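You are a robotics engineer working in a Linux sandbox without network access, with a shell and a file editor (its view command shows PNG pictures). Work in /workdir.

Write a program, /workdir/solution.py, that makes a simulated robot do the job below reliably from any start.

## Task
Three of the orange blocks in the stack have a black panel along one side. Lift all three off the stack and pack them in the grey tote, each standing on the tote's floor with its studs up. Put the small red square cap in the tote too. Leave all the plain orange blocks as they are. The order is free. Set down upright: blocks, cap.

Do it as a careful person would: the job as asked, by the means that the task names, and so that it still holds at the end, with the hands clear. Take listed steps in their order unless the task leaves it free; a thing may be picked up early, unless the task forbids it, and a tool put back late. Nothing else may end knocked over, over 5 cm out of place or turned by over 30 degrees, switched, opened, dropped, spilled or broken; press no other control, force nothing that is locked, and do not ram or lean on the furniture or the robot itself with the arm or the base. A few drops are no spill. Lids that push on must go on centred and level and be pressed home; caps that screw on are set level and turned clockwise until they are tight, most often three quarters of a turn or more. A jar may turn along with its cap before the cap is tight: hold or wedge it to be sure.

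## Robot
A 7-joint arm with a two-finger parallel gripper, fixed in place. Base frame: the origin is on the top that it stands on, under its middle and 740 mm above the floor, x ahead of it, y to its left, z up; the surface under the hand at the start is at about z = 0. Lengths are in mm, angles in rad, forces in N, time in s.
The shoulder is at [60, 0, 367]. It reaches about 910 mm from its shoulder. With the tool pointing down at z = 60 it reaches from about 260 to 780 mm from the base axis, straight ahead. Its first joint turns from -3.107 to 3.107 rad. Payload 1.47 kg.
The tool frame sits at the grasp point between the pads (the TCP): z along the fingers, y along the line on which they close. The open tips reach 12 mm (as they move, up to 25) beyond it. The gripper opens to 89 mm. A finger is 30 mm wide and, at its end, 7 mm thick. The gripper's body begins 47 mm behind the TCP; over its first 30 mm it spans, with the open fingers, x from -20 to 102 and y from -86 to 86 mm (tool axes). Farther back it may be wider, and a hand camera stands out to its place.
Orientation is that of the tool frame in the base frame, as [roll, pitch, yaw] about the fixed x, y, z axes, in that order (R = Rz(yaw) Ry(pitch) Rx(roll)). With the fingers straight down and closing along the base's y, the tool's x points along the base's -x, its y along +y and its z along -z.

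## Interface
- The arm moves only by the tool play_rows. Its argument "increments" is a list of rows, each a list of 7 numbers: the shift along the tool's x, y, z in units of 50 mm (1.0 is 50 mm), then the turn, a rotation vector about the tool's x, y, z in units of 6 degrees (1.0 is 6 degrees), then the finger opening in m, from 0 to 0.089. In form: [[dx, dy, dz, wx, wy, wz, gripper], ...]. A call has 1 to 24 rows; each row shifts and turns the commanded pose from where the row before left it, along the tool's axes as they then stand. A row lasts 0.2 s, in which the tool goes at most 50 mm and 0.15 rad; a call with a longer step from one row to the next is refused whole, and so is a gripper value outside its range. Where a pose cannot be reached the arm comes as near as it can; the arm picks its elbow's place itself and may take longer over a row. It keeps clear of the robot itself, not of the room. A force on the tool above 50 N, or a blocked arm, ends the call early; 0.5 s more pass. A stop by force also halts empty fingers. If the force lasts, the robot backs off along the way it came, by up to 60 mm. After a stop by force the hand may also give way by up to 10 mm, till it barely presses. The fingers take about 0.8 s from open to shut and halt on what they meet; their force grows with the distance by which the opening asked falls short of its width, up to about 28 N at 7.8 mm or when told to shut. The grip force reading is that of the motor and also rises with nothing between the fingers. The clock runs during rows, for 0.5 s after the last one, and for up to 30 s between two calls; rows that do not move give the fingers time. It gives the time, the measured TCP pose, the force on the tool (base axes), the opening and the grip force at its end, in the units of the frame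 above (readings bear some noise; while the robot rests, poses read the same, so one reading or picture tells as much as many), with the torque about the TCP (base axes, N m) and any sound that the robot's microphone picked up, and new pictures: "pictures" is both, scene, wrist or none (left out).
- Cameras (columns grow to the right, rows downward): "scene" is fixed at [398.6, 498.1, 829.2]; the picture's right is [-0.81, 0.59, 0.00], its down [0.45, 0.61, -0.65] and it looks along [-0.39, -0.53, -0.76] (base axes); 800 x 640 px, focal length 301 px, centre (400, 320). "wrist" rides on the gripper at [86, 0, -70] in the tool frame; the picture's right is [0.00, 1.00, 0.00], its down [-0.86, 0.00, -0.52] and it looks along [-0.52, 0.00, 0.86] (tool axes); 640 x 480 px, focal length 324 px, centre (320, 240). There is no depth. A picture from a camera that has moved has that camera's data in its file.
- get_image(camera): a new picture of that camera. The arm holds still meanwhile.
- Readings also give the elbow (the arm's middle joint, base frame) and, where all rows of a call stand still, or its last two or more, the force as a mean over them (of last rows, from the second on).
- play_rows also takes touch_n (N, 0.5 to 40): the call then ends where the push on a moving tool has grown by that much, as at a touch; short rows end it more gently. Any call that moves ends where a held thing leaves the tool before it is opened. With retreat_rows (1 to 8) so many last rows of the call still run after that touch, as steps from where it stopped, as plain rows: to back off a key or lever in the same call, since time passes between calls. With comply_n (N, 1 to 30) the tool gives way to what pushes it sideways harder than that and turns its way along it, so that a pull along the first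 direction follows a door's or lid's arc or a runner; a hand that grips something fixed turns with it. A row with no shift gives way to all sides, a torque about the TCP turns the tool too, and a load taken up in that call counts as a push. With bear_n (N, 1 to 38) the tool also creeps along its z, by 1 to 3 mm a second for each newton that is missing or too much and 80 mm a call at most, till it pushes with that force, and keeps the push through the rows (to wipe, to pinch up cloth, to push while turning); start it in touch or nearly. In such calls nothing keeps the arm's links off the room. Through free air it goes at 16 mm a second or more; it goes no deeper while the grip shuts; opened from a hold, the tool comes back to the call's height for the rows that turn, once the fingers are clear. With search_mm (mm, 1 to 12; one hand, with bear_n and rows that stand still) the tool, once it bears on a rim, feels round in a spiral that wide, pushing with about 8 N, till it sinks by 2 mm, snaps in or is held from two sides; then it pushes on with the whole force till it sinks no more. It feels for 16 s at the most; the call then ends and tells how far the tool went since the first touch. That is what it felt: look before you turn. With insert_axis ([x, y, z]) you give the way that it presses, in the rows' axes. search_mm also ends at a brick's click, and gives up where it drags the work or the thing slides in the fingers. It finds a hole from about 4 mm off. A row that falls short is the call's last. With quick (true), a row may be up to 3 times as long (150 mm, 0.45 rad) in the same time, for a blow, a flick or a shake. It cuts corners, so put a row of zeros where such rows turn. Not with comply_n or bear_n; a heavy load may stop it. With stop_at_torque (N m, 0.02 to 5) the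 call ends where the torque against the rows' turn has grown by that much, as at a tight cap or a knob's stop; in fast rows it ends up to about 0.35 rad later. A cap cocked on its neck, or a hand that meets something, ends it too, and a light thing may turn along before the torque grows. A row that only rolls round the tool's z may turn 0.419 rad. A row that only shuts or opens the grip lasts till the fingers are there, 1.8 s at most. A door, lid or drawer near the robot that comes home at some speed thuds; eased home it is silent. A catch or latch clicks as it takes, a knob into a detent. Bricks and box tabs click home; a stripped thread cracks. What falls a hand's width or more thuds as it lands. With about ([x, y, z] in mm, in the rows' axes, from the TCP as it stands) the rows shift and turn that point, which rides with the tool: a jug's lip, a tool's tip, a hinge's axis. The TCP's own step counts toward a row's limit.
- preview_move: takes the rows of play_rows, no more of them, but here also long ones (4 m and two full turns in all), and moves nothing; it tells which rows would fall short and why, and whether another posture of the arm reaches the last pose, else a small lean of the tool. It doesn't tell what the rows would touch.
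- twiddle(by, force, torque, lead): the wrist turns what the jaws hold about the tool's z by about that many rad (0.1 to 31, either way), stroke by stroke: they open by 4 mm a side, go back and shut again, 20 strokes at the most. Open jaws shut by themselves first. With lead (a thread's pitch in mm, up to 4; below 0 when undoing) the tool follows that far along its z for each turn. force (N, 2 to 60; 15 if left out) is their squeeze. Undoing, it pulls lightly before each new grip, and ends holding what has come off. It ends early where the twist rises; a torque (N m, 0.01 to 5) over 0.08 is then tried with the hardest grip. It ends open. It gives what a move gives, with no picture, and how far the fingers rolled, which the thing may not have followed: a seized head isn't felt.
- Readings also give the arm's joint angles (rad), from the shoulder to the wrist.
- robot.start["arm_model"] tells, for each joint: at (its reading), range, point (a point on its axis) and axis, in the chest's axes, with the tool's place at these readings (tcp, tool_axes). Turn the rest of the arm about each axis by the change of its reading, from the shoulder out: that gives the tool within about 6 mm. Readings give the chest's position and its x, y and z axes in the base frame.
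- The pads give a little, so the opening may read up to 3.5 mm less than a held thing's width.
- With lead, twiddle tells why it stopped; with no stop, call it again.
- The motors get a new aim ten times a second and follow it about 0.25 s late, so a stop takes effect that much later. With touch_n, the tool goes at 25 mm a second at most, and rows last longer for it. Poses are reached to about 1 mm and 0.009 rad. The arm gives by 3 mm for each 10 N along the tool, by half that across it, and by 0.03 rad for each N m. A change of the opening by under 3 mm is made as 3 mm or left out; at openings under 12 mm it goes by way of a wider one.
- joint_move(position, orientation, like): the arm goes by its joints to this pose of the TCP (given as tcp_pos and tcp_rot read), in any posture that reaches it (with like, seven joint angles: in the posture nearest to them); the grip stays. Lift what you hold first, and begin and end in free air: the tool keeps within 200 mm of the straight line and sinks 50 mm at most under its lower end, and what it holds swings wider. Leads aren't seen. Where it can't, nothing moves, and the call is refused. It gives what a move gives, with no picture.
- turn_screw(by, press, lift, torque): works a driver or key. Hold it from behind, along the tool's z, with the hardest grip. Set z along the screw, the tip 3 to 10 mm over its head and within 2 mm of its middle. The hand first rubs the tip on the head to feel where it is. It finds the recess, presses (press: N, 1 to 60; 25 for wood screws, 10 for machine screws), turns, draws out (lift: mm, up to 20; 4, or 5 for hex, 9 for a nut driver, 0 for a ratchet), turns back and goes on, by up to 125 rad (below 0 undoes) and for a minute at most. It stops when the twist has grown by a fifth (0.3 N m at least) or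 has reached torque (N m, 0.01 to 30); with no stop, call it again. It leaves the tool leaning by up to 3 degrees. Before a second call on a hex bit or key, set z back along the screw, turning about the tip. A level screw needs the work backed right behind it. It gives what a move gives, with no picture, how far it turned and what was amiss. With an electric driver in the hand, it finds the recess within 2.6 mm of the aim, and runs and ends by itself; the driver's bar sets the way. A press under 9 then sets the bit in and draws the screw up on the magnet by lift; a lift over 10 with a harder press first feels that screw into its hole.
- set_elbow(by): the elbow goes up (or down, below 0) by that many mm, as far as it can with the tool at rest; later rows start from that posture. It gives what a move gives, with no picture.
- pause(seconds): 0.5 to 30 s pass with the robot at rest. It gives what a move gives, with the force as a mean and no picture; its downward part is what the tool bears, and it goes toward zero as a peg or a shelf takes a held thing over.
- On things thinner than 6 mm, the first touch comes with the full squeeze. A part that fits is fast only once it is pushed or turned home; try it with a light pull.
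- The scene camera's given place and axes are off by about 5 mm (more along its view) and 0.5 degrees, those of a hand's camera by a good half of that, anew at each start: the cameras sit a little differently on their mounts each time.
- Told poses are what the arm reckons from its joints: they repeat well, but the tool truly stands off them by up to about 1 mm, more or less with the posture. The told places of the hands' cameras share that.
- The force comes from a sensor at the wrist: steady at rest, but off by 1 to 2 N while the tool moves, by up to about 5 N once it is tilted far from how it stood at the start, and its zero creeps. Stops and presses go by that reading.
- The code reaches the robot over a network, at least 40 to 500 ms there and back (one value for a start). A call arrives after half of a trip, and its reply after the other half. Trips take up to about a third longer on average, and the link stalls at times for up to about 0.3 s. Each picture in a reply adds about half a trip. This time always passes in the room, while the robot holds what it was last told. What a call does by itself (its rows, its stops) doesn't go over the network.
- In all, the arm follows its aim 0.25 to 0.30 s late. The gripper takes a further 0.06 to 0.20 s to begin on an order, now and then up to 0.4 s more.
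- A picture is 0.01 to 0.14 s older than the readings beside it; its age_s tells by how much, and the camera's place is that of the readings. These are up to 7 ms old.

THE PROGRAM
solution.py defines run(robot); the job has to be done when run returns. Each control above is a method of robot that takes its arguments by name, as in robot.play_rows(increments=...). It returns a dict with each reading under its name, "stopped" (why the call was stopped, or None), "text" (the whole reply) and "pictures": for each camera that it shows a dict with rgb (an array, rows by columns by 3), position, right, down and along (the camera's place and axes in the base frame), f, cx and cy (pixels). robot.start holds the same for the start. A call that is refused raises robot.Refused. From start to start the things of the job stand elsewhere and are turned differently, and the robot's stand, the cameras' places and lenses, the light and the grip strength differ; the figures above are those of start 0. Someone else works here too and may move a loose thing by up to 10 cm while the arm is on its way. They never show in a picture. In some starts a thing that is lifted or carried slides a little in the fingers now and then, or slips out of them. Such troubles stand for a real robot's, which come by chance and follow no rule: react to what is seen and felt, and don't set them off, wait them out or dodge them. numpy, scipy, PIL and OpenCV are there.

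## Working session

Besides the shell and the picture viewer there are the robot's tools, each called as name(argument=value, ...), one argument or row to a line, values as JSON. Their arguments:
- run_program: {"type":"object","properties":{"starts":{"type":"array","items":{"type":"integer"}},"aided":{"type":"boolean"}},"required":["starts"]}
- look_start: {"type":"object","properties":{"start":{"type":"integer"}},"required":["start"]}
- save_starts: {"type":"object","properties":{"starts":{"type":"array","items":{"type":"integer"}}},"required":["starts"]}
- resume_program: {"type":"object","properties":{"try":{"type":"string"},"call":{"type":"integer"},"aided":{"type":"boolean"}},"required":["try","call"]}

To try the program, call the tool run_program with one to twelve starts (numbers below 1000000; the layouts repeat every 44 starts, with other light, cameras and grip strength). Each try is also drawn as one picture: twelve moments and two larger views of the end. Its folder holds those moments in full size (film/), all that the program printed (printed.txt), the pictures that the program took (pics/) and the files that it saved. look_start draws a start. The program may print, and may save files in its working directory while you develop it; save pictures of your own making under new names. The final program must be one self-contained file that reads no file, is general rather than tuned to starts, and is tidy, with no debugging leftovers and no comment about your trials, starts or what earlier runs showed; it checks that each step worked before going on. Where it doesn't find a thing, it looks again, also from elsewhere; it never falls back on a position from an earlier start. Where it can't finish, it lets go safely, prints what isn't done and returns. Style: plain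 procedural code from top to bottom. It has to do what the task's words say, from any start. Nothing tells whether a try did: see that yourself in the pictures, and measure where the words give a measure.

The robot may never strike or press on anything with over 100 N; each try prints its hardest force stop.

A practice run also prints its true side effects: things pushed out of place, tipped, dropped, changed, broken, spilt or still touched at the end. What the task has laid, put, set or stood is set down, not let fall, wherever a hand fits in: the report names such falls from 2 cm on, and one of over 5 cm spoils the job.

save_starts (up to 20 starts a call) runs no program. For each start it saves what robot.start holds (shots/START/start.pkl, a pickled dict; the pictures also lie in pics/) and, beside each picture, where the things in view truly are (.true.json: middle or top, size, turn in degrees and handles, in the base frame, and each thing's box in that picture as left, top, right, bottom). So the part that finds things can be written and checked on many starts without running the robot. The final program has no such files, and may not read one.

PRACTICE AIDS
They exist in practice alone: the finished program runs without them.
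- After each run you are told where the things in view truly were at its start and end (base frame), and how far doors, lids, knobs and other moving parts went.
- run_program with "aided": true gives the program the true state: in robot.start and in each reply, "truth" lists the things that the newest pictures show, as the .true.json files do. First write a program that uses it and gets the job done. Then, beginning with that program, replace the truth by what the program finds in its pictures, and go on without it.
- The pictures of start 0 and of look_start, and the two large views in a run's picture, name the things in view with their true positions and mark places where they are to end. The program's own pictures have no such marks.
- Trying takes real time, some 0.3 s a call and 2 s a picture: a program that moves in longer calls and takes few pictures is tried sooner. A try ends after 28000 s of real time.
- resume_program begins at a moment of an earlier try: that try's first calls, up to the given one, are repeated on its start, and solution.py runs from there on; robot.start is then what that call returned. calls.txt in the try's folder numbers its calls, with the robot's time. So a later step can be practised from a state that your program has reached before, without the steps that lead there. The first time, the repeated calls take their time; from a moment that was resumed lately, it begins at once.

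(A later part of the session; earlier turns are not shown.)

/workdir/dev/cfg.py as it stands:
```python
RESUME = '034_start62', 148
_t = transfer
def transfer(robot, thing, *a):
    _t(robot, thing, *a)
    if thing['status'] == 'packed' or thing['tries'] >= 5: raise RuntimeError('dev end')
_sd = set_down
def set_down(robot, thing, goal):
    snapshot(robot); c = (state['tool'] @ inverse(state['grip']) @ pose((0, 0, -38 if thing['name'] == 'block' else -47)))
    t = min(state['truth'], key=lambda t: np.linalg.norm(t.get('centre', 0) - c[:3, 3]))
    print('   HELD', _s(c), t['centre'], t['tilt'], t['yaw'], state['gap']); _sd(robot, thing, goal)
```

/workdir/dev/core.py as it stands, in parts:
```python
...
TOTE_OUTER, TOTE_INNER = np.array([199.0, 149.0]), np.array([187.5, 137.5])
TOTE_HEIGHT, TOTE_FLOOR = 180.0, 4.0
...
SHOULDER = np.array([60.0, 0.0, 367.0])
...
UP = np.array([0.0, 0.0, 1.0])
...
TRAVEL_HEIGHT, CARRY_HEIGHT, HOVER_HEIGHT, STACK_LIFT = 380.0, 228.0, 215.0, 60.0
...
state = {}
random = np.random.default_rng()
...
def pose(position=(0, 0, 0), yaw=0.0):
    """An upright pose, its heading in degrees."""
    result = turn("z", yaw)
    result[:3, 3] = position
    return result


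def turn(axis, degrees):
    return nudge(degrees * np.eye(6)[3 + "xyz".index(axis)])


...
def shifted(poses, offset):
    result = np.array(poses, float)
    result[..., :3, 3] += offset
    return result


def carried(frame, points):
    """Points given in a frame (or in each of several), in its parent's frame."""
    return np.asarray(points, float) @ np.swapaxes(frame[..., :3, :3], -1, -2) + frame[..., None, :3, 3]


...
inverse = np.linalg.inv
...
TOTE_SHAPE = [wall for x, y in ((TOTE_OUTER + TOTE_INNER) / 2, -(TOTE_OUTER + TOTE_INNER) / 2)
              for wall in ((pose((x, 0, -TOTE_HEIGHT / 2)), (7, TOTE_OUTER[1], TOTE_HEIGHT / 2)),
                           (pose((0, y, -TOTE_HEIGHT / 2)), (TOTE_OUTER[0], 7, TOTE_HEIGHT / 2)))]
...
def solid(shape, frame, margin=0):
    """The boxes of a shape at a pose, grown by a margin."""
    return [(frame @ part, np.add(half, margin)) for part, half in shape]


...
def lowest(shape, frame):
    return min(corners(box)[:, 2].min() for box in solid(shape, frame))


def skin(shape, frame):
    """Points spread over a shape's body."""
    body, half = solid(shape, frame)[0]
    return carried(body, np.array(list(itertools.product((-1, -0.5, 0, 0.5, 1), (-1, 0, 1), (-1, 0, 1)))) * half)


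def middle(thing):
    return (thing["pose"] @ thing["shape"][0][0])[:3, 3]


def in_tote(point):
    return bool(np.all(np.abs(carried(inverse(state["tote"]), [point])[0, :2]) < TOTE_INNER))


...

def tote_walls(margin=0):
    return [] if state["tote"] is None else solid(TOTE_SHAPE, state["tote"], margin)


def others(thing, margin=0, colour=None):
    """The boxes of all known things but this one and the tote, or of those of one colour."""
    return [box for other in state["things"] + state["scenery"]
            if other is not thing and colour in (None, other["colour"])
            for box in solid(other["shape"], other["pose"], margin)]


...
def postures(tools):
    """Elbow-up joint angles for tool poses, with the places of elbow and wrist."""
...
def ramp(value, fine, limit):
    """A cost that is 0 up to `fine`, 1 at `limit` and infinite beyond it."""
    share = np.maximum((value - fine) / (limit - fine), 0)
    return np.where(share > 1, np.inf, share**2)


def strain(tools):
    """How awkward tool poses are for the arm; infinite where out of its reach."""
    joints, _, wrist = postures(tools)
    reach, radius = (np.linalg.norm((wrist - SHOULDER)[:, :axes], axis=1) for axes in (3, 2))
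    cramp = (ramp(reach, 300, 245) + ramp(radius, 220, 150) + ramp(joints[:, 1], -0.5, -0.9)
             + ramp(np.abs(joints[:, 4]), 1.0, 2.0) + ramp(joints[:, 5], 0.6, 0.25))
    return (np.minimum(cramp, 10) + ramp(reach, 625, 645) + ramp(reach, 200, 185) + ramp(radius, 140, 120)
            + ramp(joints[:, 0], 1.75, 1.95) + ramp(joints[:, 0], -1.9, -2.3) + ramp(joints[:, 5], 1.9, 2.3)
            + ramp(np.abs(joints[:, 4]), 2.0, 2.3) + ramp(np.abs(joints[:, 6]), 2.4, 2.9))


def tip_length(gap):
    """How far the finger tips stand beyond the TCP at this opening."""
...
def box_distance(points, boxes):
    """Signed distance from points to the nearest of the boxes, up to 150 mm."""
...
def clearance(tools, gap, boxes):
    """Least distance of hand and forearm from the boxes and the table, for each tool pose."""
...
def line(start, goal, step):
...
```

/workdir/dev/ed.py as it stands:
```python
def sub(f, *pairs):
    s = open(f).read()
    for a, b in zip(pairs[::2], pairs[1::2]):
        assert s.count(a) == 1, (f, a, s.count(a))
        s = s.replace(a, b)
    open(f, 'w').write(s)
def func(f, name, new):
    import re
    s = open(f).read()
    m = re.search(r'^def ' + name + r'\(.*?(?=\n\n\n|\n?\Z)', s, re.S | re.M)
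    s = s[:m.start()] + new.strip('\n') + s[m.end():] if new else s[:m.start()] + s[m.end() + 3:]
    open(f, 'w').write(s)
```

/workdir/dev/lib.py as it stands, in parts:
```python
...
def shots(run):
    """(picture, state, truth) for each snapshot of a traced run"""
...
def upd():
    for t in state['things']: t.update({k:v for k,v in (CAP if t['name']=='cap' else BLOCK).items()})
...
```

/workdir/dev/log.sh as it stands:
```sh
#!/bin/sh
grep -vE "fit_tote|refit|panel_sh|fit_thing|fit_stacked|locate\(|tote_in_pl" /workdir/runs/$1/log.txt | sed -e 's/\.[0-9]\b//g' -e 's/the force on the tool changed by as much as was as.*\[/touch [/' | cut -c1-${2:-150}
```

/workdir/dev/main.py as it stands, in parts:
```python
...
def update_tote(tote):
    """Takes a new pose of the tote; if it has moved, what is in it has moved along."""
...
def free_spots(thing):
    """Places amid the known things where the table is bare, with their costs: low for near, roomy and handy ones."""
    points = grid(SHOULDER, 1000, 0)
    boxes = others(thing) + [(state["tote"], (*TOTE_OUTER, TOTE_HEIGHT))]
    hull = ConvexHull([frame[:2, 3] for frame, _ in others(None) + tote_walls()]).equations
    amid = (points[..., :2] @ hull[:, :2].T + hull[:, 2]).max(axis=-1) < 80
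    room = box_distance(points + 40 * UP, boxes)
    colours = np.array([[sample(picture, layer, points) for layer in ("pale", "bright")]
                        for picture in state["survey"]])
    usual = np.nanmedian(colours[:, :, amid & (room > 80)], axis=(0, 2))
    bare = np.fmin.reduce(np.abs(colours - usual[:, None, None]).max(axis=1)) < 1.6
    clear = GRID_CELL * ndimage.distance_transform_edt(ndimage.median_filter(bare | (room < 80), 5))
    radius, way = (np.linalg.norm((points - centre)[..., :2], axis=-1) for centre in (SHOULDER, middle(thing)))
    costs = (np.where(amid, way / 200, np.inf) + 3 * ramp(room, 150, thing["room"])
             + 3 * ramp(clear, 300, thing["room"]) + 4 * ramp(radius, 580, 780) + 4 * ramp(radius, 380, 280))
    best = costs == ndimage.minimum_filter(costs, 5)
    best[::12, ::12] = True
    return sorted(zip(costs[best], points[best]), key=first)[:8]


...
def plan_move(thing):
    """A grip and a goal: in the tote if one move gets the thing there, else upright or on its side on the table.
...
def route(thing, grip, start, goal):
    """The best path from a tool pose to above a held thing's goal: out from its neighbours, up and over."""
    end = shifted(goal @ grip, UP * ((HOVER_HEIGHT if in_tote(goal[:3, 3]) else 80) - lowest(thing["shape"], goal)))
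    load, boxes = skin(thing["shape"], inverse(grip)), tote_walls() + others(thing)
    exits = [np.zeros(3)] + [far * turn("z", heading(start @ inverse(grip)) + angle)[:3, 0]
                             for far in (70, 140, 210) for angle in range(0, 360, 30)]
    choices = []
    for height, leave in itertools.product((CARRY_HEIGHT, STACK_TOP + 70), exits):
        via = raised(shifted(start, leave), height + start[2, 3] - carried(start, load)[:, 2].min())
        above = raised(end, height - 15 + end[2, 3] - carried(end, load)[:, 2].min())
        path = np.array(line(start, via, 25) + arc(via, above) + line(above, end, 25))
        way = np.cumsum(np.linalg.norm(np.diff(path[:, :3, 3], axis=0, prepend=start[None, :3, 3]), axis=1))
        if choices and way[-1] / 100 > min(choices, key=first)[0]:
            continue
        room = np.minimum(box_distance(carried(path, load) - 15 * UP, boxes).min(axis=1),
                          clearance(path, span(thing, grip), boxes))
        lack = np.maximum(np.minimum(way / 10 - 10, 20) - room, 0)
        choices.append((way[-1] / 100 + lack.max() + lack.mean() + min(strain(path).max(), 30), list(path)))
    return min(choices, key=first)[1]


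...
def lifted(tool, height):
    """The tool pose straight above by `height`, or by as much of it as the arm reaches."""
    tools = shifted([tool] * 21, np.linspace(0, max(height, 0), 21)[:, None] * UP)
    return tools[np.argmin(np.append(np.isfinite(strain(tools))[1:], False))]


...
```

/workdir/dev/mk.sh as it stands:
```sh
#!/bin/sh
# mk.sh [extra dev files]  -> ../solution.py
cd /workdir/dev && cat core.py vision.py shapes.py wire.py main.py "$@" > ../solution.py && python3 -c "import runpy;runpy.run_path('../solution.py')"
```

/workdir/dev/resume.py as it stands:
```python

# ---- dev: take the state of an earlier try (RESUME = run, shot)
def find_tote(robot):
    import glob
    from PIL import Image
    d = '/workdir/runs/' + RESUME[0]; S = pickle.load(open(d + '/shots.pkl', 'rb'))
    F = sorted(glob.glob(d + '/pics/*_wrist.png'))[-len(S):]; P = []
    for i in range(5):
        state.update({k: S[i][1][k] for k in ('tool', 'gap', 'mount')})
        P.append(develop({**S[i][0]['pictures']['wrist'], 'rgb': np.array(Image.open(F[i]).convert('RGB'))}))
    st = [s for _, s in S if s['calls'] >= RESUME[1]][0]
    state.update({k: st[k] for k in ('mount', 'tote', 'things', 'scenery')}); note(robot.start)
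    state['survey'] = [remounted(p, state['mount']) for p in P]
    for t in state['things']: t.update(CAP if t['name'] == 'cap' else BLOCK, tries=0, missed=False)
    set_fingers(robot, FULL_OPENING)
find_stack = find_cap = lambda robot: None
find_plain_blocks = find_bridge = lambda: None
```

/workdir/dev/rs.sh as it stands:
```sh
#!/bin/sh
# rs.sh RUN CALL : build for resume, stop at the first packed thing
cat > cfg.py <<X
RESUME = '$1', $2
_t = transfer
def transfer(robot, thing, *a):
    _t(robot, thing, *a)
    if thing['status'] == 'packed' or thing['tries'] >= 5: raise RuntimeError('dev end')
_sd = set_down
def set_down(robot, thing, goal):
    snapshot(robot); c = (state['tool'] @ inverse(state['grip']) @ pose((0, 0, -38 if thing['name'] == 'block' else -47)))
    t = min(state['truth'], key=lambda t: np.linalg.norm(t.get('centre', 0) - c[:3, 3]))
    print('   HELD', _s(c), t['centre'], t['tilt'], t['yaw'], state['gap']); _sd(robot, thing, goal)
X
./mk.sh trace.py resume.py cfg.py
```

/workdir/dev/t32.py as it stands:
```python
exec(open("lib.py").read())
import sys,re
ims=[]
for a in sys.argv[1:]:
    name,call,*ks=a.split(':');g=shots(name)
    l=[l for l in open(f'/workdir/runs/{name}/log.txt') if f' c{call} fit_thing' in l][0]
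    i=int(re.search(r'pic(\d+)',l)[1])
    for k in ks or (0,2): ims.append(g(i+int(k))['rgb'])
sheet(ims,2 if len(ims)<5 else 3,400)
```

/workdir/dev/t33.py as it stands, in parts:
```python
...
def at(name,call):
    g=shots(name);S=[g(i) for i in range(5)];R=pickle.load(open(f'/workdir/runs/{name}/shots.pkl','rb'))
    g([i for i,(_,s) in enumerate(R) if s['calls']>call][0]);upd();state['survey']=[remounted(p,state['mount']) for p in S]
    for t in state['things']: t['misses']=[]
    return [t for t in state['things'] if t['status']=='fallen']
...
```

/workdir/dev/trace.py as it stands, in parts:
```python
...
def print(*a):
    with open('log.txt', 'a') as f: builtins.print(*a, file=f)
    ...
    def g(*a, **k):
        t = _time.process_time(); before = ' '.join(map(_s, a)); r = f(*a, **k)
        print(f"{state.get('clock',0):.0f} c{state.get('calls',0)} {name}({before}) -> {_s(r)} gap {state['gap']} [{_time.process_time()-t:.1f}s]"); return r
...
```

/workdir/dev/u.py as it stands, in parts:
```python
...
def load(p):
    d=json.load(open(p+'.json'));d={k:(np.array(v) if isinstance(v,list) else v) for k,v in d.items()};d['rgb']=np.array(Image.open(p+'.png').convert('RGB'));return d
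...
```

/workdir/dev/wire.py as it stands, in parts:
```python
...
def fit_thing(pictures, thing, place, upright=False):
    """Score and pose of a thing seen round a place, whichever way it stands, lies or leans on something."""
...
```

resume_program(
  try="034_start60",
  call=162,
  aided=true,
)

```text
start 60: the program ran to its end; ended at 511 s after 66 calls; force stops 0; side effects: none; picture: runs/036_start60/film.png
truly, at the start (base frame, mm): star block middle [707.0, -333.0, 222.0], turned 87.0 degrees; crate top [389.0, 213.0, 4.0], turned 23.0 degrees; star block middle [502.0, -323.0, 222.0], turned 87.0 degrees; star block middle [498.0, -426.0, 222.0], turned 87.0 degrees; cap marker middle [276.0, -127.0, 47.0], turned 93.0 degrees; block middle [503.0, -323.0, 121.0], turned 87.0 degrees
truly, at the end (base frame, mm): star block middle [501.0, 249.0, 68.0], turned 22.0 degrees; crate top [389.0, 213.0, 4.0], turned 23.0 degrees; star block middle [308.0, 246.0, 68.0], turned 113.0 degrees; cap marker middle [276.0, -127.0, 47.0], turned 93.0 degrees; grey tote middle [389.0, 213.0, 90.0], turned 23.0 degrees
```

```bash
cd /workdir/dev; ./log.sh 036_start60 | head -30; ./rs.sh 034_start65 101
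```

```text
   EXAM block [317 181  50. ] got [327 214  54] 91 true ([328, 216, 55], 90)
382 c18 plan_move(block:fallen<298 239 54 h50 t91>) -> [<-44 -21 16 h-137 t90> <620 -16 113 h0 t27>] gap 88 [0.5s]
   SHUT 22 60
406 c22 grasp( block:fallen<298 239 54 h50 t91> <-44 -21 16 h-137 t90>) -> True gap 60 [0.0s]
   HELD <620 -35 159 h-0 t27> [620, -28, 153] 26 96 57
   STOP 27 [575, -27, 151] 57 [0, 3, -0] stopped in row 4: touch []
423 c27 lower( block:fallen<298 239 54 h50 t91> <620 -16 113 h0 t27> 50) -> True gap 57 [0.0s]
   EXAM block [669 -59  50. ] got [619 -51  62] 0 true ([621, -51, 64], 0)
462 c53 plan_move(block:fallen<619 -51 101 h4 t0>) -> [<50 0 23 h-90 t180> <307 245 105 h22 t0>] gap 88 [0.2s]
   SHUT 58 53
485 c58 grasp( block:fallen<619 -51 101 h4 t0> <50 0 23 h-90 t180>) -> True gap 53 [0.0s]
   HELD <307 244 278 h22 t0> [308, 245, 273] 0 113 52
   STOP 63 [353, 265, 137] 51 [-0, -0, -1] stopped in row 12: touch []
505 c63 lower( block:fallen<619 -51 101 h4 t0> <307 245 105 h22 t0> 15) -> True gap 51 [0.0s]
Stopped: dev end
Not done: 1 of the panelled blocks not standing in the tote.
Not done: the cap is not standing in the tote.
END ['block:stacked<496 -425 260 h-2 t0> x0', 'block:packed<307 246 105 h22 t0> x2', 'block:packed<495 246 105 h-67 t0> x0', 'cap:standing<275 -127 94
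```

resume_program(
  try="034_start65",
  call=101,
  aided=true,
)

```text
start 65: the program ran to its end; ended at 440 s after 68 calls; force stops 0; side effects: none; picture: runs/037_start65/film.png
truly, at the start (base frame, mm): star block middle [707.0, -333.0, 222.0], turned 87.0 degrees; crate top [341.0, 232.0, 4.0], turned -103.0 degrees; star block middle [502.0, -323.0, 222.0], turned 87.0 degrees; star block middle [498.0, -426.0, 222.0], turned 87.0 degrees; cap marker middle [73.0, -368.0, 47.0], turned -175.0 degrees; block middle [503.0, -323.0, 121.0], turned 87.0 degrees
truly, at the end (base frame, mm): star block middle [266.0, 190.0, 68.0], turned 167.0 degrees; crate top [339.0, 235.0, 4.0], turned -103.0 degrees; star block middle [357.0, 348.0, 68.0], turned 76.0 degrees; star block middle [498.0, -427.0, 222.0], turned 88.0 degrees; cap marker middle [73.0, -368.0, 47.0], turned -175.0 degrees; grey tote middle [339.0, 235.0, 90.0], turned -103.0 degrees
```

```bash
cd /workdir/dev; ./log.sh 037_start65 | head -30; ./rs.sh 034_start62 148
```

```text
   EXAM block [384 -30  50. ] got [463 -47  62] 137 true ([463, -49, 62], 137)
296 c21 plan_move(block:fallen<475 -70 34 h25 t137>) -> [<50 22 16 h26 t90> <620 -63 113 h-0 t27>] gap 88 [0.9s]
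   SHUT 26 54
327 c26 grasp( block:fallen<475 -70 34 h25 t137> <50 22 16 h26 t90>) -> True gap 54 [0.0s]
   HELD <620 -47 159 h0 t27> [620, -84, 160] 29 89 53
   STOP 31 [671, -51, 136] 53 [-0, 4, 3] stopped in row 5: touch []
345 c31 lower( block:fallen<475 -70 34 h25 t137> <620 -63 113 h-0 t27> 50) -> True gap 53 [0.0s]
   EXAM block [ 660 -130   50. ] got [ 620 -118   63] 0 true ([620, -119, 64], 0)
387 c55 plan_move(block:fallen<620 -118 101 h0 t0>) -> [<50 0 23 h-90 t180> <356 346 105 h-13 t0>] gap 88 [0.2s]
   SHUT 60 53
412 c60 grasp( block:fallen<620 -118 101 h0 t0> <50 0 23 h-90 t180>) -> True gap 53 [0.0s]
   HELD <355 346 275 h-12 t0> [356, 346, 275] 0 77 53
   STOP 65 [406, 335, 130] 53 [-0, 0, -0] stopped in row 11: touch []
433 c65 lower( block:fallen<620 -118 101 h0 t0> <356 346 105 h-13 t0> 15) -> True gap 53 [0.0s]
Stopped: dev end
Not done: 1 of the panelled blocks not standing in the tote.
Not done: the cap is not standing in the tote.
END ['block:stacked<498 -423 260 h-2 t0> x0', 'block:packed<357 347 105 h-13 t0> x2', 'block:packed<267 187 105 h-103 t0> x0', 'cap:standing<74 -366 9
```

resume_program(
  try="034_start62",
  call=148,
  aided=true,
)

```text
start 62: the program ran to its end; ended at 591 s after 81 calls; force stops 0; side effects: none; picture: runs/038_start62/film.png
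truly, at the start (base frame, mm): star block middle [94.0, 533.0, 222.0], turned -93.0 degrees; crate top [425.0, -161.0, 4.0], turned -36.0 degrees; star block middle [298.0, 523.0, 222.0], turned -93.0 degrees; star block middle [303.0, 626.0, 222.0], turned -93.0 degrees; cap marker middle [749.0, 303.0, 47.0], turned -14.0 degrees
truly, at the end (base frame, mm): star block middle [411.0, -76.0, 68.0], turned 55.0 degrees; star block middle [340.0, -175.0, 68.0], turned -126.0 degrees; star block middle [509.0, -232.0, 68.0], turned 144.0 degrees; cap marker middle [481.0, -274.0, 153.0], turned 55.0 degrees; grey tote middle [425.0, -161.0, 90.0], turned -36.0 degrees
```

```bash
cd /workdir/dev; ./log.sh 038_start62 | head -30
```

```text
   EXAM cap [692 157  50. ] got [691 156  43] 90 true ([691, 156, 43], 90)
441 c30 plan_move(cap:fallen<674 112 43 h-19 t90>) -> [<1 39 -8 h180 t132> <510 140 94 h-120 t0>] gap 88 [0.6s]
   SHUT 35 8
470 c35 grasp( cap:fallen<674 112 43 h-19 t90> <1 39 -8 h180 t132>) -> True gap 8 [0.0s]
   HELD <509 140 126 h-120 t0> [509, 140, 127] 0 -30 8
   STOP 40 [542, 119, 85] 8 [0, -0, 0] stopped in row 5: touch []
485 c40 lower( cap:fallen<674 112 43 h-19 t90> <510 140 94 h-120 t0> 50) -> True gap 8 [0.0s]
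   EXAM cap [509 140  50. ] got [509 140  47] 0 true ([509, 139, 47], 0)
536 c66 plan_move(cap:fallen<509 140 94 h60 t0>) -> [<39 0 -15 h90 t180> <481 -273 199 h144 t0>] gap 88 [0.3s]
   SHUT 71 8
561 c71 grasp( cap:fallen<509 140 94 h60 t0> <39 0 -15 h90 t180>) -> True gap 8 [0.0s]
   HELD <481 -272 262 h144 t0> [481, -273, 262] 0 55 8
   STOP 78 [449, -251, 184] 8 [0, 0, 1] stopped in row 6: touch []
586 c78 lower( cap:fallen<509 140 94 h60 t0> <481 -273 199 h144 t0> -1.63) -> True gap 8 [0.0s]
Stopped: dev end
Done: the three panelled blocks and the cap stand in the tote.
END ['block:packed<511 -232 105 h54 t0> x0', 'block:packed<340 -174 105 h144 t0> x0', 'block:packed<411 -74 105 h-35 t0> x0', 'cap:packed<481 -273 199
```

```bash
cd /workdir/dev; cat > show.sh <<'E'
#!/bin/sh
# brief log of a run folder pattern
for d in /workdir/runs/$1; do echo "== $(basename $d)"; grep -E "DROP|EXAM|SHORT|left the tool|plan_move.*-> None|(lower|grasp|locate|place).*-> False|Stopped|Not done|not found" $d/log.txt | awk '/left the tool/{print;skip=1;next} skip&&/SHORT/{skip=0;next} {skip=0;print}' | sed -e 's/\[pic[^]]*\]//' -e 's/ gap.*//' -e 's/\.[0-9]\b//g' -e 's/ \[[^[]*stopped in.*left the tool.*/ LEFT/' -e 's/\(SHORT.*>\) \[.*/\1/' -e 's/EXAM \([a-z]*\) \[[^]]*\] got \[[^]]*\]/EXAM \1/' -e 's/\(DROP [a-z]*\).*/\1/' -e 's/^ *//' | cut -c1-${2:-120} | uniq | head -${3:-14}; done
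E
./mk.sh trace.py inject.py
```

```text
(no output)
```

run_program(
  starts=[67,68,69,70,71,72,73,74],
  aided=true,
)

```text
start 67: the program ran to its end; ended at 412 s after 175 calls; force stops 0; side effects: none; picture: runs/039_start67/film.png
truly, at the start (base frame, mm): star block middle [735.0, 264.0, 222.0], turned 132.0 degrees; crate top [129.0, 456.0, 4.0], turned 167.0 degrees; star block middle [584.0, 127.0, 222.0], turned 132.0 degrees; star block middle [653.0, 50.0, 222.0], turned 132.0 degrees; cap marker middle [339.0, -39.0, 47.0], turned 148.0 degrees; grey tote middle [129.0, 456.0, 90.0], turned 167.0 degrees
truly, at the end (base frame, mm): star block middle [244.0, 421.0, 68.0], turned 167.0 degrees; star block middle [129.0, 449.0, 68.0], turned 167.0 degrees; star block middle [15.0, 473.0, 68.0], turned 167.0 degrees; cap marker middle [4.0, 423.0, 153.0], turned 167.0 degrees; grey tote middle [129.0, 456.0, 90.0], turned 167.0 degrees

start 68: the program ran to its end; ended at 302 s after 121 calls; force stops 0; side effects: none; picture: runs/039_start68/film.png
truly, at the start (base frame, mm): star block middle [807.0, -333.0, 222.0], turned 87.0 degrees; crate top [703.0, 148.0, 4.0], turned 88.0 degrees; star block middle [602.0, -323.0, 222.0], turned 87.0 degrees; star block middle [598.0, -426.0, 222.0], turned 87.0 degrees; cap marker middle [217.0, -414.0, 47.0], turned -60.0 degrees
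truly, at the end (base frame, mm): star block middle [713.0, 148.0, 68.0], turned 88.0 degrees; star block middle [708.0, 29.0, 68.0], turned -92.0 degrees; star block middle [716.0, 267.0, 68.0], turned 88.0 degrees; cap marker middle [666.0, 269.0, 153.0], turned 178.0 degrees; grey tote middle [703.0, 148.0, 90.0], turned 88.0 degrees

start 69: the program ran to its end; ended at 228 s after 93 calls; force stops 0; side effects: none; picture: runs/039_start69/film.png
truly, at the start (base frame, mm): star block middle [806.0, -333.0, 222.0], turned 87.0 degrees; crate top [664.0, 161.0, 4.0], turned -49.0 degrees; star block middle [602.0, -323.0, 222.0], turned 87.0 degrees; star block middle [597.0, -426.0, 222.0], turned 87.0 degrees; cap marker middle [280.0, -390.0, 47.0], turned -38.0 degrees
truly, at the end (base frame, mm): star block middle [670.0, 248.0, 68.0], turned -139.0 degrees; crate top [664.0, 161.0, 4.0], turned -49.0 degrees; star block middle [744.0, 80.0, 68.0], turned 131.0 degrees; star block middle [577.0, 165.0, 68.0], turned -139.0 degrees; cap marker middle [610.0, 126.0, 153.0], turned 131.0 degrees; grey tote middle [664.0, 161.0, 90.0], turned -49.0 degrees

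start 70: the program ran to its end; ended at 289 s after 112 calls; force stops 0; side effects: none; picture: runs/039_start70/film.png
truly, at the start (base frame, mm): star block middle [144.0, 583.0, 222.0], turned -93.0 degrees; crate top [425.0, 38.0, 4.0], turned 13.0 degrees; star block middle [348.0, 573.0, 222.0], turned -93.0 degrees; star block middle [353.0, 676.0, 222.0], turned -93.0 degrees; cap marker middle [539.0, 309.0, 47.0], turned -111.0 degrees; grey tote middle [425.0, 38.0, 90.0], turned 13.0 degrees
truly, at the end (base frame, mm): star block middle [530.0, 72.0, 68.0], turned -167.0 degrees; crate top [425.0, 38.0, 4.0], turned 13.0 degrees; star block middle [378.0, -35.0, 68.0], turned -77.0 degrees; star block middle [351.0, 84.0, 68.0], turned -76.0 degrees; cap marker middle [401.0, 95.0, 153.0], turned -167.0 degrees; grey tote middle [425.0, 38.0, 90.0], turned 13.0 degrees

start 71: the program ran to its end; ended at 419 s after 162 calls; force stops 0; side effects: none; picture: runs/039_start71/film.png
truly, at the start (base frame, mm): star block middle [807.0, -333.0, 222.0], turned 87.0 degrees; crate top [541.0, 91.0, 4.0], turned 62.0 degrees; star block middle [602.0, -323.0, 222.0], turned 87.0 degrees; star block middle [598.0, -426.0, 222.0], turned 87.0 degrees; cap marker middle [297.0, -331.0, 47.0], turned 30.0 degrees; grey tote middle [541.0, 91.0, 90.0], turned 62.0 degrees
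truly, at the end (base frame, mm): star block middle [455.0, 67.0, 68.0], turned -27.0 degrees; crate top [541.0, 91.0, 4.0], turned 62.0 degrees; star block middle [586.0, 197.0, 68.0], turned -118.0 degrees; star block middle [565.0, 10.0, 68.0], turned -28.0 degrees; cap marker middle [590.0, 54.0, 153.0], turned 62.0 degrees; grey tote middle [541.0, 91.0, 90.0], turned 62.0 degrees

start 72: the program ran to its end; ended at 369 s after 155 calls; force stops 0; side effects: star blockf2 tipped; star blockf2 was dropped, not set down; star block was let fall 23 cm into its place; picture: runs/039_start72/film.png
truly, at the start (base frame, mm): star block middle [144.0, 583.0, 222.0], turned -93.0 degrees; crate top [385.0, 150.0, 4.0], turned 148.0 degrees; star block middle [348.0, 573.0, 222.0], turned -93.0 degrees; star block middle [353.0, 676.0, 222.0], turned -93.0 degrees; cap marker middle [605.0, 521.0, 47.0], turned -91.0 degrees; block middle [147.0, 686.0, 222.0], turned -93.0 degrees; block middle [143.0, 583.0, 121.0], turned -93.0 degrees; block middle [348.0, 573.0, 121.0], turned -93.0 degrees; block middle [152.0, 789.0, 222.0], turned -93.0 degrees; block middle [357.0, 779.0, 222.0], turned -93.0 degrees
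truly, at the end (base frame, mm): star block middle [297.0, 425.0, 51.0], turned 91.0 degrees; star block middle [382.0, 144.0, 68.0], turned -32.0 degrees; star block middle [283.0, 206.0, 68.0], turned -32.0 degrees; cap marker middle [309.0, 248.0, 153.0], turned 58.0 degrees; grey tote middle [385.0, 149.0, 90.0], turned 148.0 degrees

start 73: the program ran to its end; ended at 519 s after 198 calls; force stops 0; side effects: none; picture: runs/039_start73/film.png
truly, at the start (base frame, mm): star block middle [144.0, 583.0, 222.0], turned -93.0 degrees; star block middle [348.0, 573.0, 222.0], turned -93.0 degrees; star block middle [353.0, 676.0, 222.0], turned -93.0 degrees; cap marker middle [696.0, 330.0, 47.0], turned -125.0 degrees; block middle [147.0, 686.0, 222.0], turned -93.0 degrees; block middle [143.0, 583.0, 121.0], turned -93.0 degrees; block middle [152.0, 789.0, 222.0], turned -93.0 degrees; block middle [348.0, 573.0, 121.0], turned -93.0 degrees; block middle [357.0, 779.0, 222.0], turned -93.0 degrees
truly, at the end (base frame, mm): star block middle [474.0, -95.0, 68.0], turned -149.0 degrees; crate top [495.0, -10.0, 4.0], turned -59.0 degrees; star block middle [579.0, -31.0, 68.0], turned -149.0 degrees; star block middle [428.0, 81.0, 68.0], turned -59.0 degrees; cap marker middle [472.0, 106.0, 153.0], turned -149.0 degrees; grey tote middle [495.0, -10.0, 90.0], turned -59.0 degrees

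start 74: the program ran to its end; ended at 1060 s after 374 calls; force stops 0; side effects: none; picture: runs/039_start74/film.png
truly, at the start (base frame, mm): star block middle [807.0, -333.0, 222.0], turned 87.0 degrees; crate top [626.0, 148.0, 4.0], turned 28.0 degrees; star block middle [602.0, -323.0, 222.0], turned 87.0 degrees; star block middle [598.0, -426.0, 222.0], turned 87.0 degrees; cap marker middle [282.0, -23.0, 47.0], turned 107.0 degrees; grey tote middle [626.0, 148.0, 90.0], turned 28.0 degrees
truly, at the end (base frame, mm): star block middle [673.0, 242.0, 68.0], turned 117.0 degrees; crate top [644.0, 159.0, 4.0], turned 27.0 degrees; star block middle [540.0, 116.0, 68.0], turned -153.0 degrees; star block middle [728.0, 130.0, 68.0], turned -63.0 degrees; cap marker middle [682.0, 109.0, 153.0], turned -154.0 degrees; grey tote middle [644.0, 159.0, 90.0], turned 27.0 degrees
```

```bash
cd /workdir/dev; ./show.sh '039*'
```

```text
== 039_start67
DROP block
EXAM block 0 true ([596, 349, 64], 0)
DROP block
EXAM block 0 true ([466, 302, 64], 0)
DROP block
EXAM block 0 true ([614, 81, 248], 0)
== 039_start68
DROP block
EXAM block 0 true ([654, -118, 64], 0)
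== 039_start69
== 039_start70
DROP cap
== 039_start71
DROP cap
EXAM cap 38 true ([542, -40, 194], 37)
EXAM cap 0 true ([380, 419, 47], 0)
== 039_start72
DROP block
EXAM block 0 true ([456, 410, 64], 0)
DROP block
EXAM block 91 true ([297, 425, 51], 90)
222 c94 plan_move(block:fallen<298 463 49 h-179 t91>) -> None
EXAM block 91 true ([297, 425, 51], 90)
243 c106 plan_move(block:fallen<298 463 50 h0 t91>) -> None
EXAM block 94 true ([297, 425, 51], 90)
263 c118 plan_move(block:fallen<298 461 49 h-179 t94>) -> None
Not done: 1 of the panelled blocks not standing in the tote.
== 039_start73
DROP block
EXAM block 90 true ([612, 226, 101], 90)
EXAM block 0 true ([255, 323, 64], 0)
EXAM cap 0 true ([721, 359, 47], 0)
DROP cap
== 039_start74
STOP 28 [755, -322, 348] 19 LEFT
DROP block
EXAM block 0 true ([803, -139, 64], 0)
STOP 98 [548, -423, 353] 9 LEFT
DROP block
EXAM block 17 true ([597, -358, 235], 18)
EXAM block 0 true ([260, -513, 64], 0)
416 c168 grasp( block:fallen<261 -513 101 h-179 t0> <-50 0 23 h90 t180>) -> False
EXAM block 0 true ([266, -568, 64], 0)
DROP cap
EXAM cap 92 true ([360, 76, 43], 90)
EXAM cap 90 true ([299, -330, 43], 90)
EXAM cap 0 true ([300, -329, 47], 0)
STOP 334 [472, -241, 306] 0 LEFT
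```

```bash
cd /workdir/dev; python3 t33.py 039_start72:94; grep -E "fit_tote|DROP|grasp|lower|plan_move" ../runs/039_start74/log.txt | sed -e 's/fit_tote.*-> \[\(<[^>]*>\).*/tote \1/' -e 's/\.[0-9]\b//g' -e 's/ gap.*//' -e 's/plan_move.*->/plan/' -e 's/\(grasp\|lower\)(.*->/\1/'| cut -c1-100 | tail -24;  python3 t32.py 039_start72:94:1:3
```

```text
039_start72 [298.27 463.7   49.25]
  top_grips 80 room -2.0 -8.0 [-11.  42.  12.   5.] [138.  87.  30.] strain 1.1 [0.17 0.27 2.61] 414.0
  top_grips 80 room -4.0 -10.0 [-43.   0. -88.  17.] [102.  51. 130.] strain 0.8 [0.22 0.29 2.46] 419.0
  top_grips 80 room -6.0 -9.0 [-43.   0. -88.  17.] [102.  51. 130.] strain 0.4 [0.19 0.38 2.42] 461.0
  top_grips 80 room -5.0 -10.0 [-43.   0. -88.  17.] [102.  51. 130.] strain 1.5 [0.11 0.26 2.77] 416.0
  spare_grips 30 room -22.0 -14.0 [  0.  29. -68.  27.] tote strain 10.6 [2.23 0.99 0.04] 326.0
  spare_grips 30 room -22.0 -14.0 [  0.  29. -68.  27.] tote strain 10.6 [2.23 0.99 0.04] 326.0
  spare_grips 45 room -24.0 -16.0 [  0.  29. -68.  27.] tote strain 10.5 [2.22 0.62 0.22] 336.0
  spare_grips 45 room -24.0 -16.0 [  0.  29. -68.  27.] tote strain 10.5 [2.22 0.62 0.22] 336.0
424 c172 tote <627 147 180 h27 t0>
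462 c191 plan [<50 0 23 h-90 t180> <710 121 105 h-152 t0>]
484 c196 grasp True
513 c202 lower True
525 c209 tote <627 147 180 h27 t0>
528 c211 plan [<0 -39 -13 h-0 t150> <665 98 199 h-62 t0>]
550 c217 grasp True
   DROP cap <454 25 320 h5 t0> 0
570 c225 tote <627 147 180 h27 t0>
642 c249 plan [<-28 0 -54 h-0 t75> <340 -284 43 h-21 t90>]
677 c254 grasp True
691 c258 lower True
703 c265 tote <645 158 180 h26 t0>
793 c292 plan [<1 39 -8 h0 t132> <300 -330 94 h-140 t0>]
824 c297 grasp True
841 c301 lower True
855 c308 tote <646 158 180 h26 t0>
908 c327 plan [<-39 0 -15 h90 t180> <683 108 199 h26 t0>]
935 c332 grasp True
953 c339 tote <646 158 180 h26 t0>
1003 c357 plan [<0 39 -15 h180 t180> <683 108 199 h116 t0>]
1030 c362 grasp True
1046 c366 lower True
1058 c373 tote <646 158 180 h26 t0>
```

View /tmp/a.png

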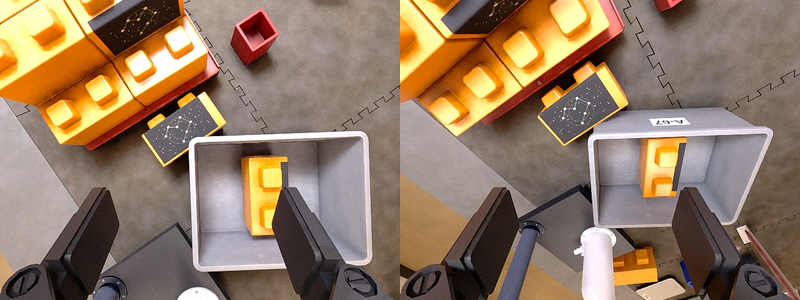

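```bash
cd /workdir/dev; awk '/c249 /{f=1} /c265 /{f=0} f' ../runs/039_start74/log.txt | cut -c1-190; sed -n 249,259p ../runs/039_start74/calls.txt | tr '\n' ';'; cat > t35.py <<'E'
__name__='x';exec(open("t33.py").read())
import re
name,call=sys.argv[1].split(':')
th=at(name,int(call)-1)[0];g=shots(name);R=pickle.load(open(f'/workdir/runs/{name}/shots.pkl','rb'))
n=[i for i,(_,s) in enumerate(R) if s['calls']==int(call)][0];sv=state['survey'];P=[g(i) for i in range(n-5,n+1)];upd();state['survey']=sv
for i in range(n-7,n+1): print(R[i][1]['tool'][:3,3],R[i][1]['joints'],postures(R[i][1]['tool'][None])[0][0],[t['top'] for t in R[i][0]['truth'] if t['name']=='crate'],[t['centre'] for t in R[i][0]['truth'] if t['name']=='grey tote'])
th=[t for t in state['things'] if t['status']=='fallen'][0]
th['pose']=fit_thing(P,th,np.array([360,76,50.]))[1];grip,goal=plan_move(th);T=th['pose']@grip;print(T,strain(T[None]),postures(T[None]))
clear = lifted(T, max(CARRY_HEIGHT - lowest(th["shape"], th["pose"]), STACK_LIFT));print(clear[:3,3])
path=np.array(line(T,clear,20)+route(th,grip,clear,goal));print(clearance(path,86,tote_walls()).round(),strain(path).round())
E
python3 t35.py 039_start74:249
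```

```text
642 c249 fit_thing(list6 cap:fallen<454.6 25.4 320.0 h5.1 t0> [318.8  54.   44.3]) -> [5.66 <402.5 95.9 42.7 h-113.6 t92>] gap 88.8 [7.1s]
   EXAM cap [364.5  75.1  50. ] got [360.5  74.9  44.2] 92 true ([360.0, 76.0, 43.0], 90)
642 c249 locate( cap:fallen<454.6 25.4 320.0 h5.1 t0>) -> True gap 88.8 [13.7s]
642 c249 plan_move(cap:fallen<402.5 95.9 42.7 h-113.6 t92>) -> [<-28.7 0.0 -54.7 h-0.0 t75> <340.2 -284.0 43.0 h-21.6 t90>] gap 88.8 [3.4s]
   SHUT 254 86.5
677 c254 grasp( cap:fallen<402.5 95.9 42.7 h-113.6 t92> <-28.7 0.0 -54.7 h-0.0 t75>) -> True gap 86.5 [0.0s]
   STOP 258 [305.5, -324.7, 84.6] 86.0 [0.5, -0.3, 0.5] stopped in row 4: the force on the tool changed by as much as was aske []
691 c258 lower( cap:fallen<402.5 95.9 42.7 h-113.6 t92> <340.2 -284.0 43.0 h-21.6 t90> 50) -> True gap 86.0 [0.0s]
249 642.6 s get_image;250 656.5 s play_rows;251 660.7 s joint_move;252 671.1 s play_rows;253 675.6 s play_rows;254 677.3 s play_rows;255 679.5 s play_rows;256 685.2 s play_rows;257 687.3 s play_rows;258 691.2 s play_rows;259 692.7 s play_rows;[409.2 151.  601.8] [ 0.65 -0.54  0.02  1.93 -0.45  1.41  0.55] [ 0.69 -0.54 -0.    1.93 -0.47  1.42  0.56] [[626.0, 148.0, 4.0]] []
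[ 425.1 -105.4  602.1] [-0.55 -0.54 -0.01  1.93  0.46  1.41 -0.55] [-0.56 -0.54 -0.    1.93  0.47  1.41 -0.56] [[626.0, 148.0, 4.0]] []
[ 329.  -122.8  302.9] [-1.06 -0.37  0.01  2.65  0.85  1.41 -1.57] [-1.05 -0.37 -0.    2.65  0.85  1.41 -1.57] [[626.0, 148.0, 4.0]] []
[372.7 103.5 286.5] [ 0.55 -0.51  0.01  2.7  -0.53  0.93  1.39] [ 0.56 -0.51 -0.    2.7  -0.54  0.94  1.39] [[626.0, 148.0, 4.0]] [[626.0, 148.0, 90.0]]
[328.5 204.9 246.3] [ 0.97 -0.26  0.06  2.64 -0.79  1.02  1.07] [ 1.03 -0.26 -0.    2.64 -0.81  1.03  1.08] [[626.0, 148.0, 4.0]] [[626.0, 148.0, 90.0]]
[545.7 120.9 450. ] [ 0.32  0.06 -0.07  1.62  0.    1.44 -0.  ] [ 0.25  0.06  0.    1.62 -0.    1.44  0.  ] [[626.0, 148.0, 4.0]] [[626.0, 148.0, 90.0]]
[314.1 -55.1 405.8] [-0.77 -0.68 -0.04  2.51  0.62  1.62 -1.81] [-0.82 -0.68 -0.    2.5   0.63  1.64 -1.83] [[626.0, 148.0, 4.0]] []
[524.5 187.3 269.8] [ 0.4   0.29  0.06  1.82 -0.18  1.21  0.14] [ 0.45  0.29  0.    1.82 -0.17  1.21  0.13] [[626.0, 148.0, 4.0]] [[626.0, 148.0, 90.0]]
[[ -0.87  -0.44   0.22 353.92]
 [ -0.42   0.9    0.11  71.27]
 [ -0.25   0.01  -0.97  72.27]
 [  0.     0.     0.     1.  ]] [10.] (array([[0.25, 0.3 , 0.  , 2.53, 0.67, 0.09, 0.03]]), array([[191.31,  33.21, 632.1 ]]), array([[365.54,  77.28, 330.37]]))
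[353.92  71.27 140.83]
[41. 44. 53. 58. 51. 43. 37. 38. 47. 60. 70. 70. 70. 70. 70. 70. 70. 70. 70. 70. 70. 70. 70. 70. 70. 70. 70. 70. 70. 70. 70. 70. 70.] [10. 10. 10. 10. 11. 10. 10. 10.  1.  0.  0.  0.  0.  0.  0.  0.  0.  0.  0.  0.  0.  0.  0.  0.  0.  0.  0.  0.  0.  0.  0.  0.  0.]
```

```bash
cd /workdir/dev; cat >> t35.py <<'E'
L=carried(path,skin(th['shape'],inverse(grip)));print(box_distance(L,[(state["tote"]@pose((0,0,-90)), (*TOTE_OUTER, 90))]).min(axis=1).round()[:14])
E
sed -i '/^for i in range(n-7/d' t35.py; python3 t35.py 039_start74:249 | tail -1; cat > /tmp/e.py <<'E'
import sys; sys.path.insert(0,'/workdir/dev')
from ed import *
func('core.py','strain','''
def strain(tools):
    """How awkward tool poses are for the arm; infinite where out of its reach."""
    joints, _, wrist = postures(tools)
    reach, radius = (np.linalg.norm((wrist - SHOULDER)[:, :axes], axis=1) for axes in (3, 2))
    cramp = (ramp(reach, 300, 245) + ramp(radius, 220, 150) + ramp(joints[:, 1], -0.5, -0.9)
             + ramp(np.abs(joints[:, 4]), 1.0, 2.0) + ramp(joints[:, 5], 0.6, 0.25))
    twist = ramp(np.abs(joints[:, 4]), 2.0, 2.3) + ramp(np.abs(joints[:, 6]), 2.4, 2.9)
    return (np.minimum(cramp, 10) + np.where(joints[:, 5] > 0.25, twist, 0)
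            + ramp(reach, 625, 645) + ramp(reach, 200, 185) + ramp(radius, 140, 120)
            + ramp(joints[:, 0], 1.75, 1.95) + ramp(joints[:, 0], -1.9, -2.3) + ramp(joints[:, 5], 1.9, 2.3))
''')
sub('core.py','''def tote_walls(margin=0):
    return [] if state["tote"] is None else solid(TOTE_SHAPE, state["tote"], margin)
''','''def tote_walls():
    return [] if state["tote"] is None else solid(TOTE_SHAPE, state["tote"])


def tote_bulk():
    return [(shifted(state["tote"], -UP * TOTE_HEIGHT), (*TOTE_OUTER, TOTE_HEIGHT))]
''')
sub('main.py','others(thing) + [(state["tote"], (*TOTE_OUTER, TOTE_HEIGHT))]','others(thing) + tote_bulk()',
'''    load, boxes = skin(thing["shape"], inverse(grip)), tote_walls() + others(thing)
''','''    load = skin(thing["shape"], inverse(grip))
    boxes = others(thing) + (tote_walls() if in_tote(middle(thing)) else tote_bulk())
''')
E
python3 /tmp/e.py;  python3 t35.py 039_start74:249 | tail -3 | cut -c1-150
```

```text
[ 22.  22.  22.  22.  14.   7.  -0.  -7. -14.  -5.  12.  30.  48.  48.]
[325.49  60.57 311.95]
[19. 38. 57. 70. 70. 70. 70. 70. 70. 70. 70. 70. 70. 70. 70. 70. 70. 70. 70. 70. 70. 70. 70. 70. 70. 70. 70. 70. 70. 70. 70. 70. 70. 70. 70. 70. 70. 7
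[22. 22. 22. 22. 22. 22. 22. 23. 23. 25. 37. 53. 50. 49.]
```

View /workdir/start0/pics/000_scene.png

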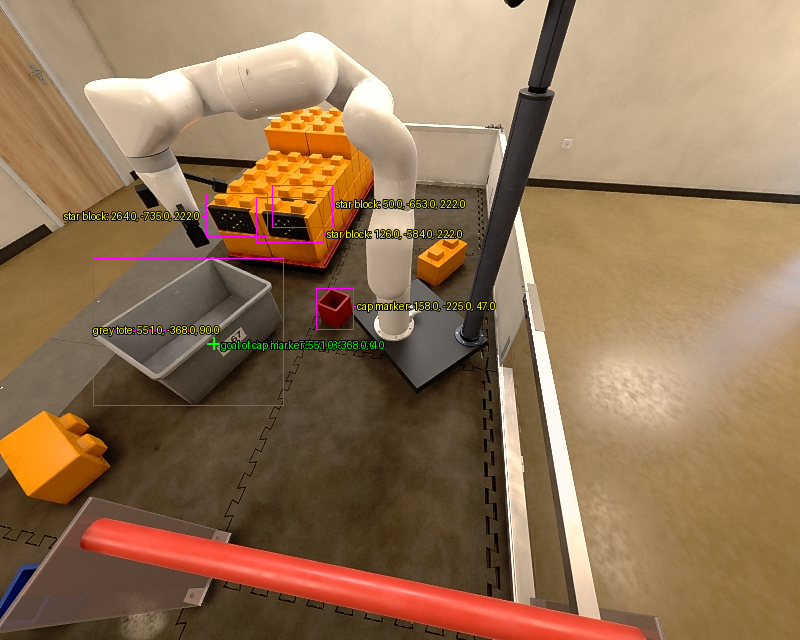

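```bash
cd /workdir/dev; cat pack.py; python3 -c "
from PIL import Image
im=Image.open('/workdir/runs/039_start69/film.png');print(im.size);w,h=im.size;im.crop((0,h-int(w*0.41),w,h)).resize((1000,410)).save('/tmp/a.png')"
```

```text
import numpy as np
from scipy.optimize import minimize
H=np.array([[101.5,50.5]]*3+[[43,43]]);W=np.array([182.5,132.5])
def seps(v):
    P=v[:12].reshape(4,3);out=[]
    A=[np.array([[np.cos(a),np.sin(a)],[-np.sin(a),np.cos(a)]]) for a in P[:,2]]
    for i in range(4):
        e=H[i]@np.abs(A[i]); out+=list(W-P[i,:2]-e)+list(W+P[i,:2]-e)
        for j in range(i):
            ax=np.vstack([A[i],A[j]])
            out.append(np.max(np.abs(ax@(P[i,:2]-P[j,:2]))-np.abs(ax@A[i].T)@H[i]-np.abs(ax@A[j].T)@H[j]))
    return np.array(out)-v[12]
rng=np.random.default_rng(0);best=[]
for k in range(500):
    v=np.r_[(rng.uniform(-1,1,(4,3))*[130,80,1.6]).ravel(),-60]
    s=np.r_[[1,1,.01]*4,1]
    r=minimize(lambda u:-u[12],v/s,constraints={'type':'ineq','fun':lambda u:seps(u*s)},method='SLSQP',options={'maxiter':60})
    u=r.x*s;best.append((seps(u).min()+u[12],u))
best.sort(key=lambda b:-b[0])
for b in best[:5]:print(round(b[0],1),(b[1][:12].reshape(4,3)*[1,1,57.3]).round().tolist())
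(1280, 1000)
```

View /tmp/a.png

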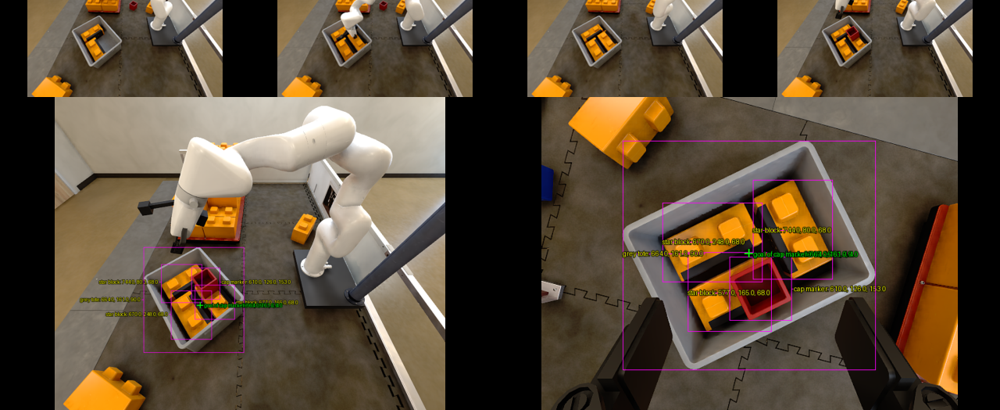

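```bash
cd /workdir/dev; cat > faketote.py <<'E'

# ---- dev: the tote is believed to be elsewhere, once for each of two things
import os
_rng = np.random.default_rng(int.from_bytes(os.urandom(4), 'little'))
_when = {int(_rng.integers(3)), 3}
_p3 = plan_move
def plan_move(thing):
    n = sum(t['status'] == 'packed' for t in state['things'])
    if n in _when:
        _when.discard(n); d = _rng.uniform(30, 100) * turn('z', _rng.uniform(0, 360))[:3, 0]
        update_tote(shifted(state['tote'], d)); print('   DROP fake', d.round())
    return _p3(thing)
E
./mk.sh trace.py faketote.py
```

```text
(no output)
```

run_program(
  starts=[75,88,89,90],
  aided=true,
)

```text
start 75: the program ran to its end; ended at 729 s after 264 calls; force stops 0; side effects: none; picture: runs/040_start75/film.png
truly, at the start (base frame, mm): star block middle [144.0, 583.0, 222.0], turned -93.0 degrees; crate top [498.0, -49.0, 4.0], turned -138.0 degrees; star block middle [348.0, 573.0, 222.0], turned -93.0 degrees; star block middle [353.0, 676.0, 222.0], turned -93.0 degrees; cap marker middle [758.0, 266.0, 47.0], turned -179.0 degrees
truly, at the end (base frame, mm): star block middle [502.0, 38.0, 68.0], turned 132.0 degrees; crate top [498.0, -49.0, 4.0], turned -138.0 degrees; star block middle [588.0, -56.0, 68.0], turned 132.0 degrees; star block middle [422.0, -133.0, 68.0], turned 42.0 degrees; cap marker middle [386.0, -97.0, 153.0], turned -48.0 degrees; grey tote middle [498.0, -49.0, 90.0], turned -138.0 degrees

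start 88: the program ran to its end; ended at 314 s after 135 calls; force stops 0; side effects: none; picture: runs/040_start88/film.png
truly, at the start (base frame, mm): star block middle [264.0, -735.0, 222.0], turned 42.0 degrees; star block middle [126.0, -584.0, 222.0], turned 42.0 degrees; star block middle [50.0, -653.0, 222.0], turned 42.0 degrees; cap marker middle [158.0, -225.0, 47.0], turned -153.0 degrees; block middle [-26.0, -723.0, 222.0], turned 42.0 degrees; block middle [127.0, -584.0, 121.0], turned 42.0 degrees; block middle [50.0, -653.0, 121.0], turned 42.0 degrees; block middle [-103.0, -792.0, 222.0], turned 42.0 degrees; block middle [-26.0, -722.0, 121.0], turned 42.0 degrees
truly, at the end (base frame, mm): star block middle [635.0, -397.0, 68.0], turned 115.0 degrees; crate top [551.0, -368.0, 4.0], turned -155.0 degrees; star block middle [455.0, -425.0, 68.0], turned -155.0 degrees; star block middle [582.0, -286.0, 68.0], turned 115.0 degrees; cap marker middle [538.0, -307.0, 153.0], turned 114.0 degrees; grey tote middle [551.0, -368.0, 90.0], turned -155.0 degrees

start 89: the program ran to its end; ended at 330 s after 135 calls; force stops 0; side effects: none; picture: runs/040_start89/film.png
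truly, at the start (base frame, mm): star block middle [807.0, -333.0, 222.0], turned 87.0 degrees; crate top [610.0, 112.0, 4.0], turned -147.0 degrees; star block middle [602.0, -323.0, 222.0], turned 87.0 degrees; star block middle [598.0, -426.0, 222.0], turned 87.0 degrees; cap marker middle [282.0, -188.0, 47.0], turned 155.0 degrees; block middle [603.0, -323.0, 121.0], turned 87.0 degrees; grey tote middle [610.0, 112.0, 90.0], turned -147.0 degrees
truly, at the end (base frame, mm): star block middle [696.0, 93.0, 68.0], turned 123.0 degrees; crate top [610.0, 112.0, 4.0], turned -147.0 degrees; star block middle [509.0, 57.0, 68.0], turned -147.0 degrees; star block middle [626.0, 196.0, 68.0], turned 123.0 degrees; cap marker middle [584.0, 167.0, 153.0], turned -57.0 degrees; grey tote middle [610.0, 112.0, 90.0], turned -147.0 degrees

start 90: the program ran to its end; ended at 401 s after 165 calls; force stops 0; side effects: none; picture: runs/040_start90/film.png
truly, at the start (base frame, mm): star block middle [707.0, -333.0, 222.0], turned 87.0 degrees; crate top [347.0, 181.0, 4.0], turned -92.0 degrees; star block middle [502.0, -323.0, 222.0], turned 87.0 degrees; star block middle [498.0, -426.0, 222.0], turned 87.0 degrees; cap marker middle [284.0, -138.0, 47.0], turned -122.0 degrees; block middle [493.0, -529.0, 222.0], turned 87.0 degrees; block middle [503.0, -323.0, 121.0], turned 87.0 degrees
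truly, at the end (base frame, mm): star block middle [284.0, 117.0, 68.0], turned -2.0 degrees; star block middle [341.0, 293.0, 68.0], turned 88.0 degrees; star block middle [408.0, 118.0, 68.0], turned -2.0 degrees; cap marker middle [409.0, 168.0, 153.0], turned -92.0 degrees; grey tote middle [347.0, 181.0, 90.0], turned -92.0 degrees
```

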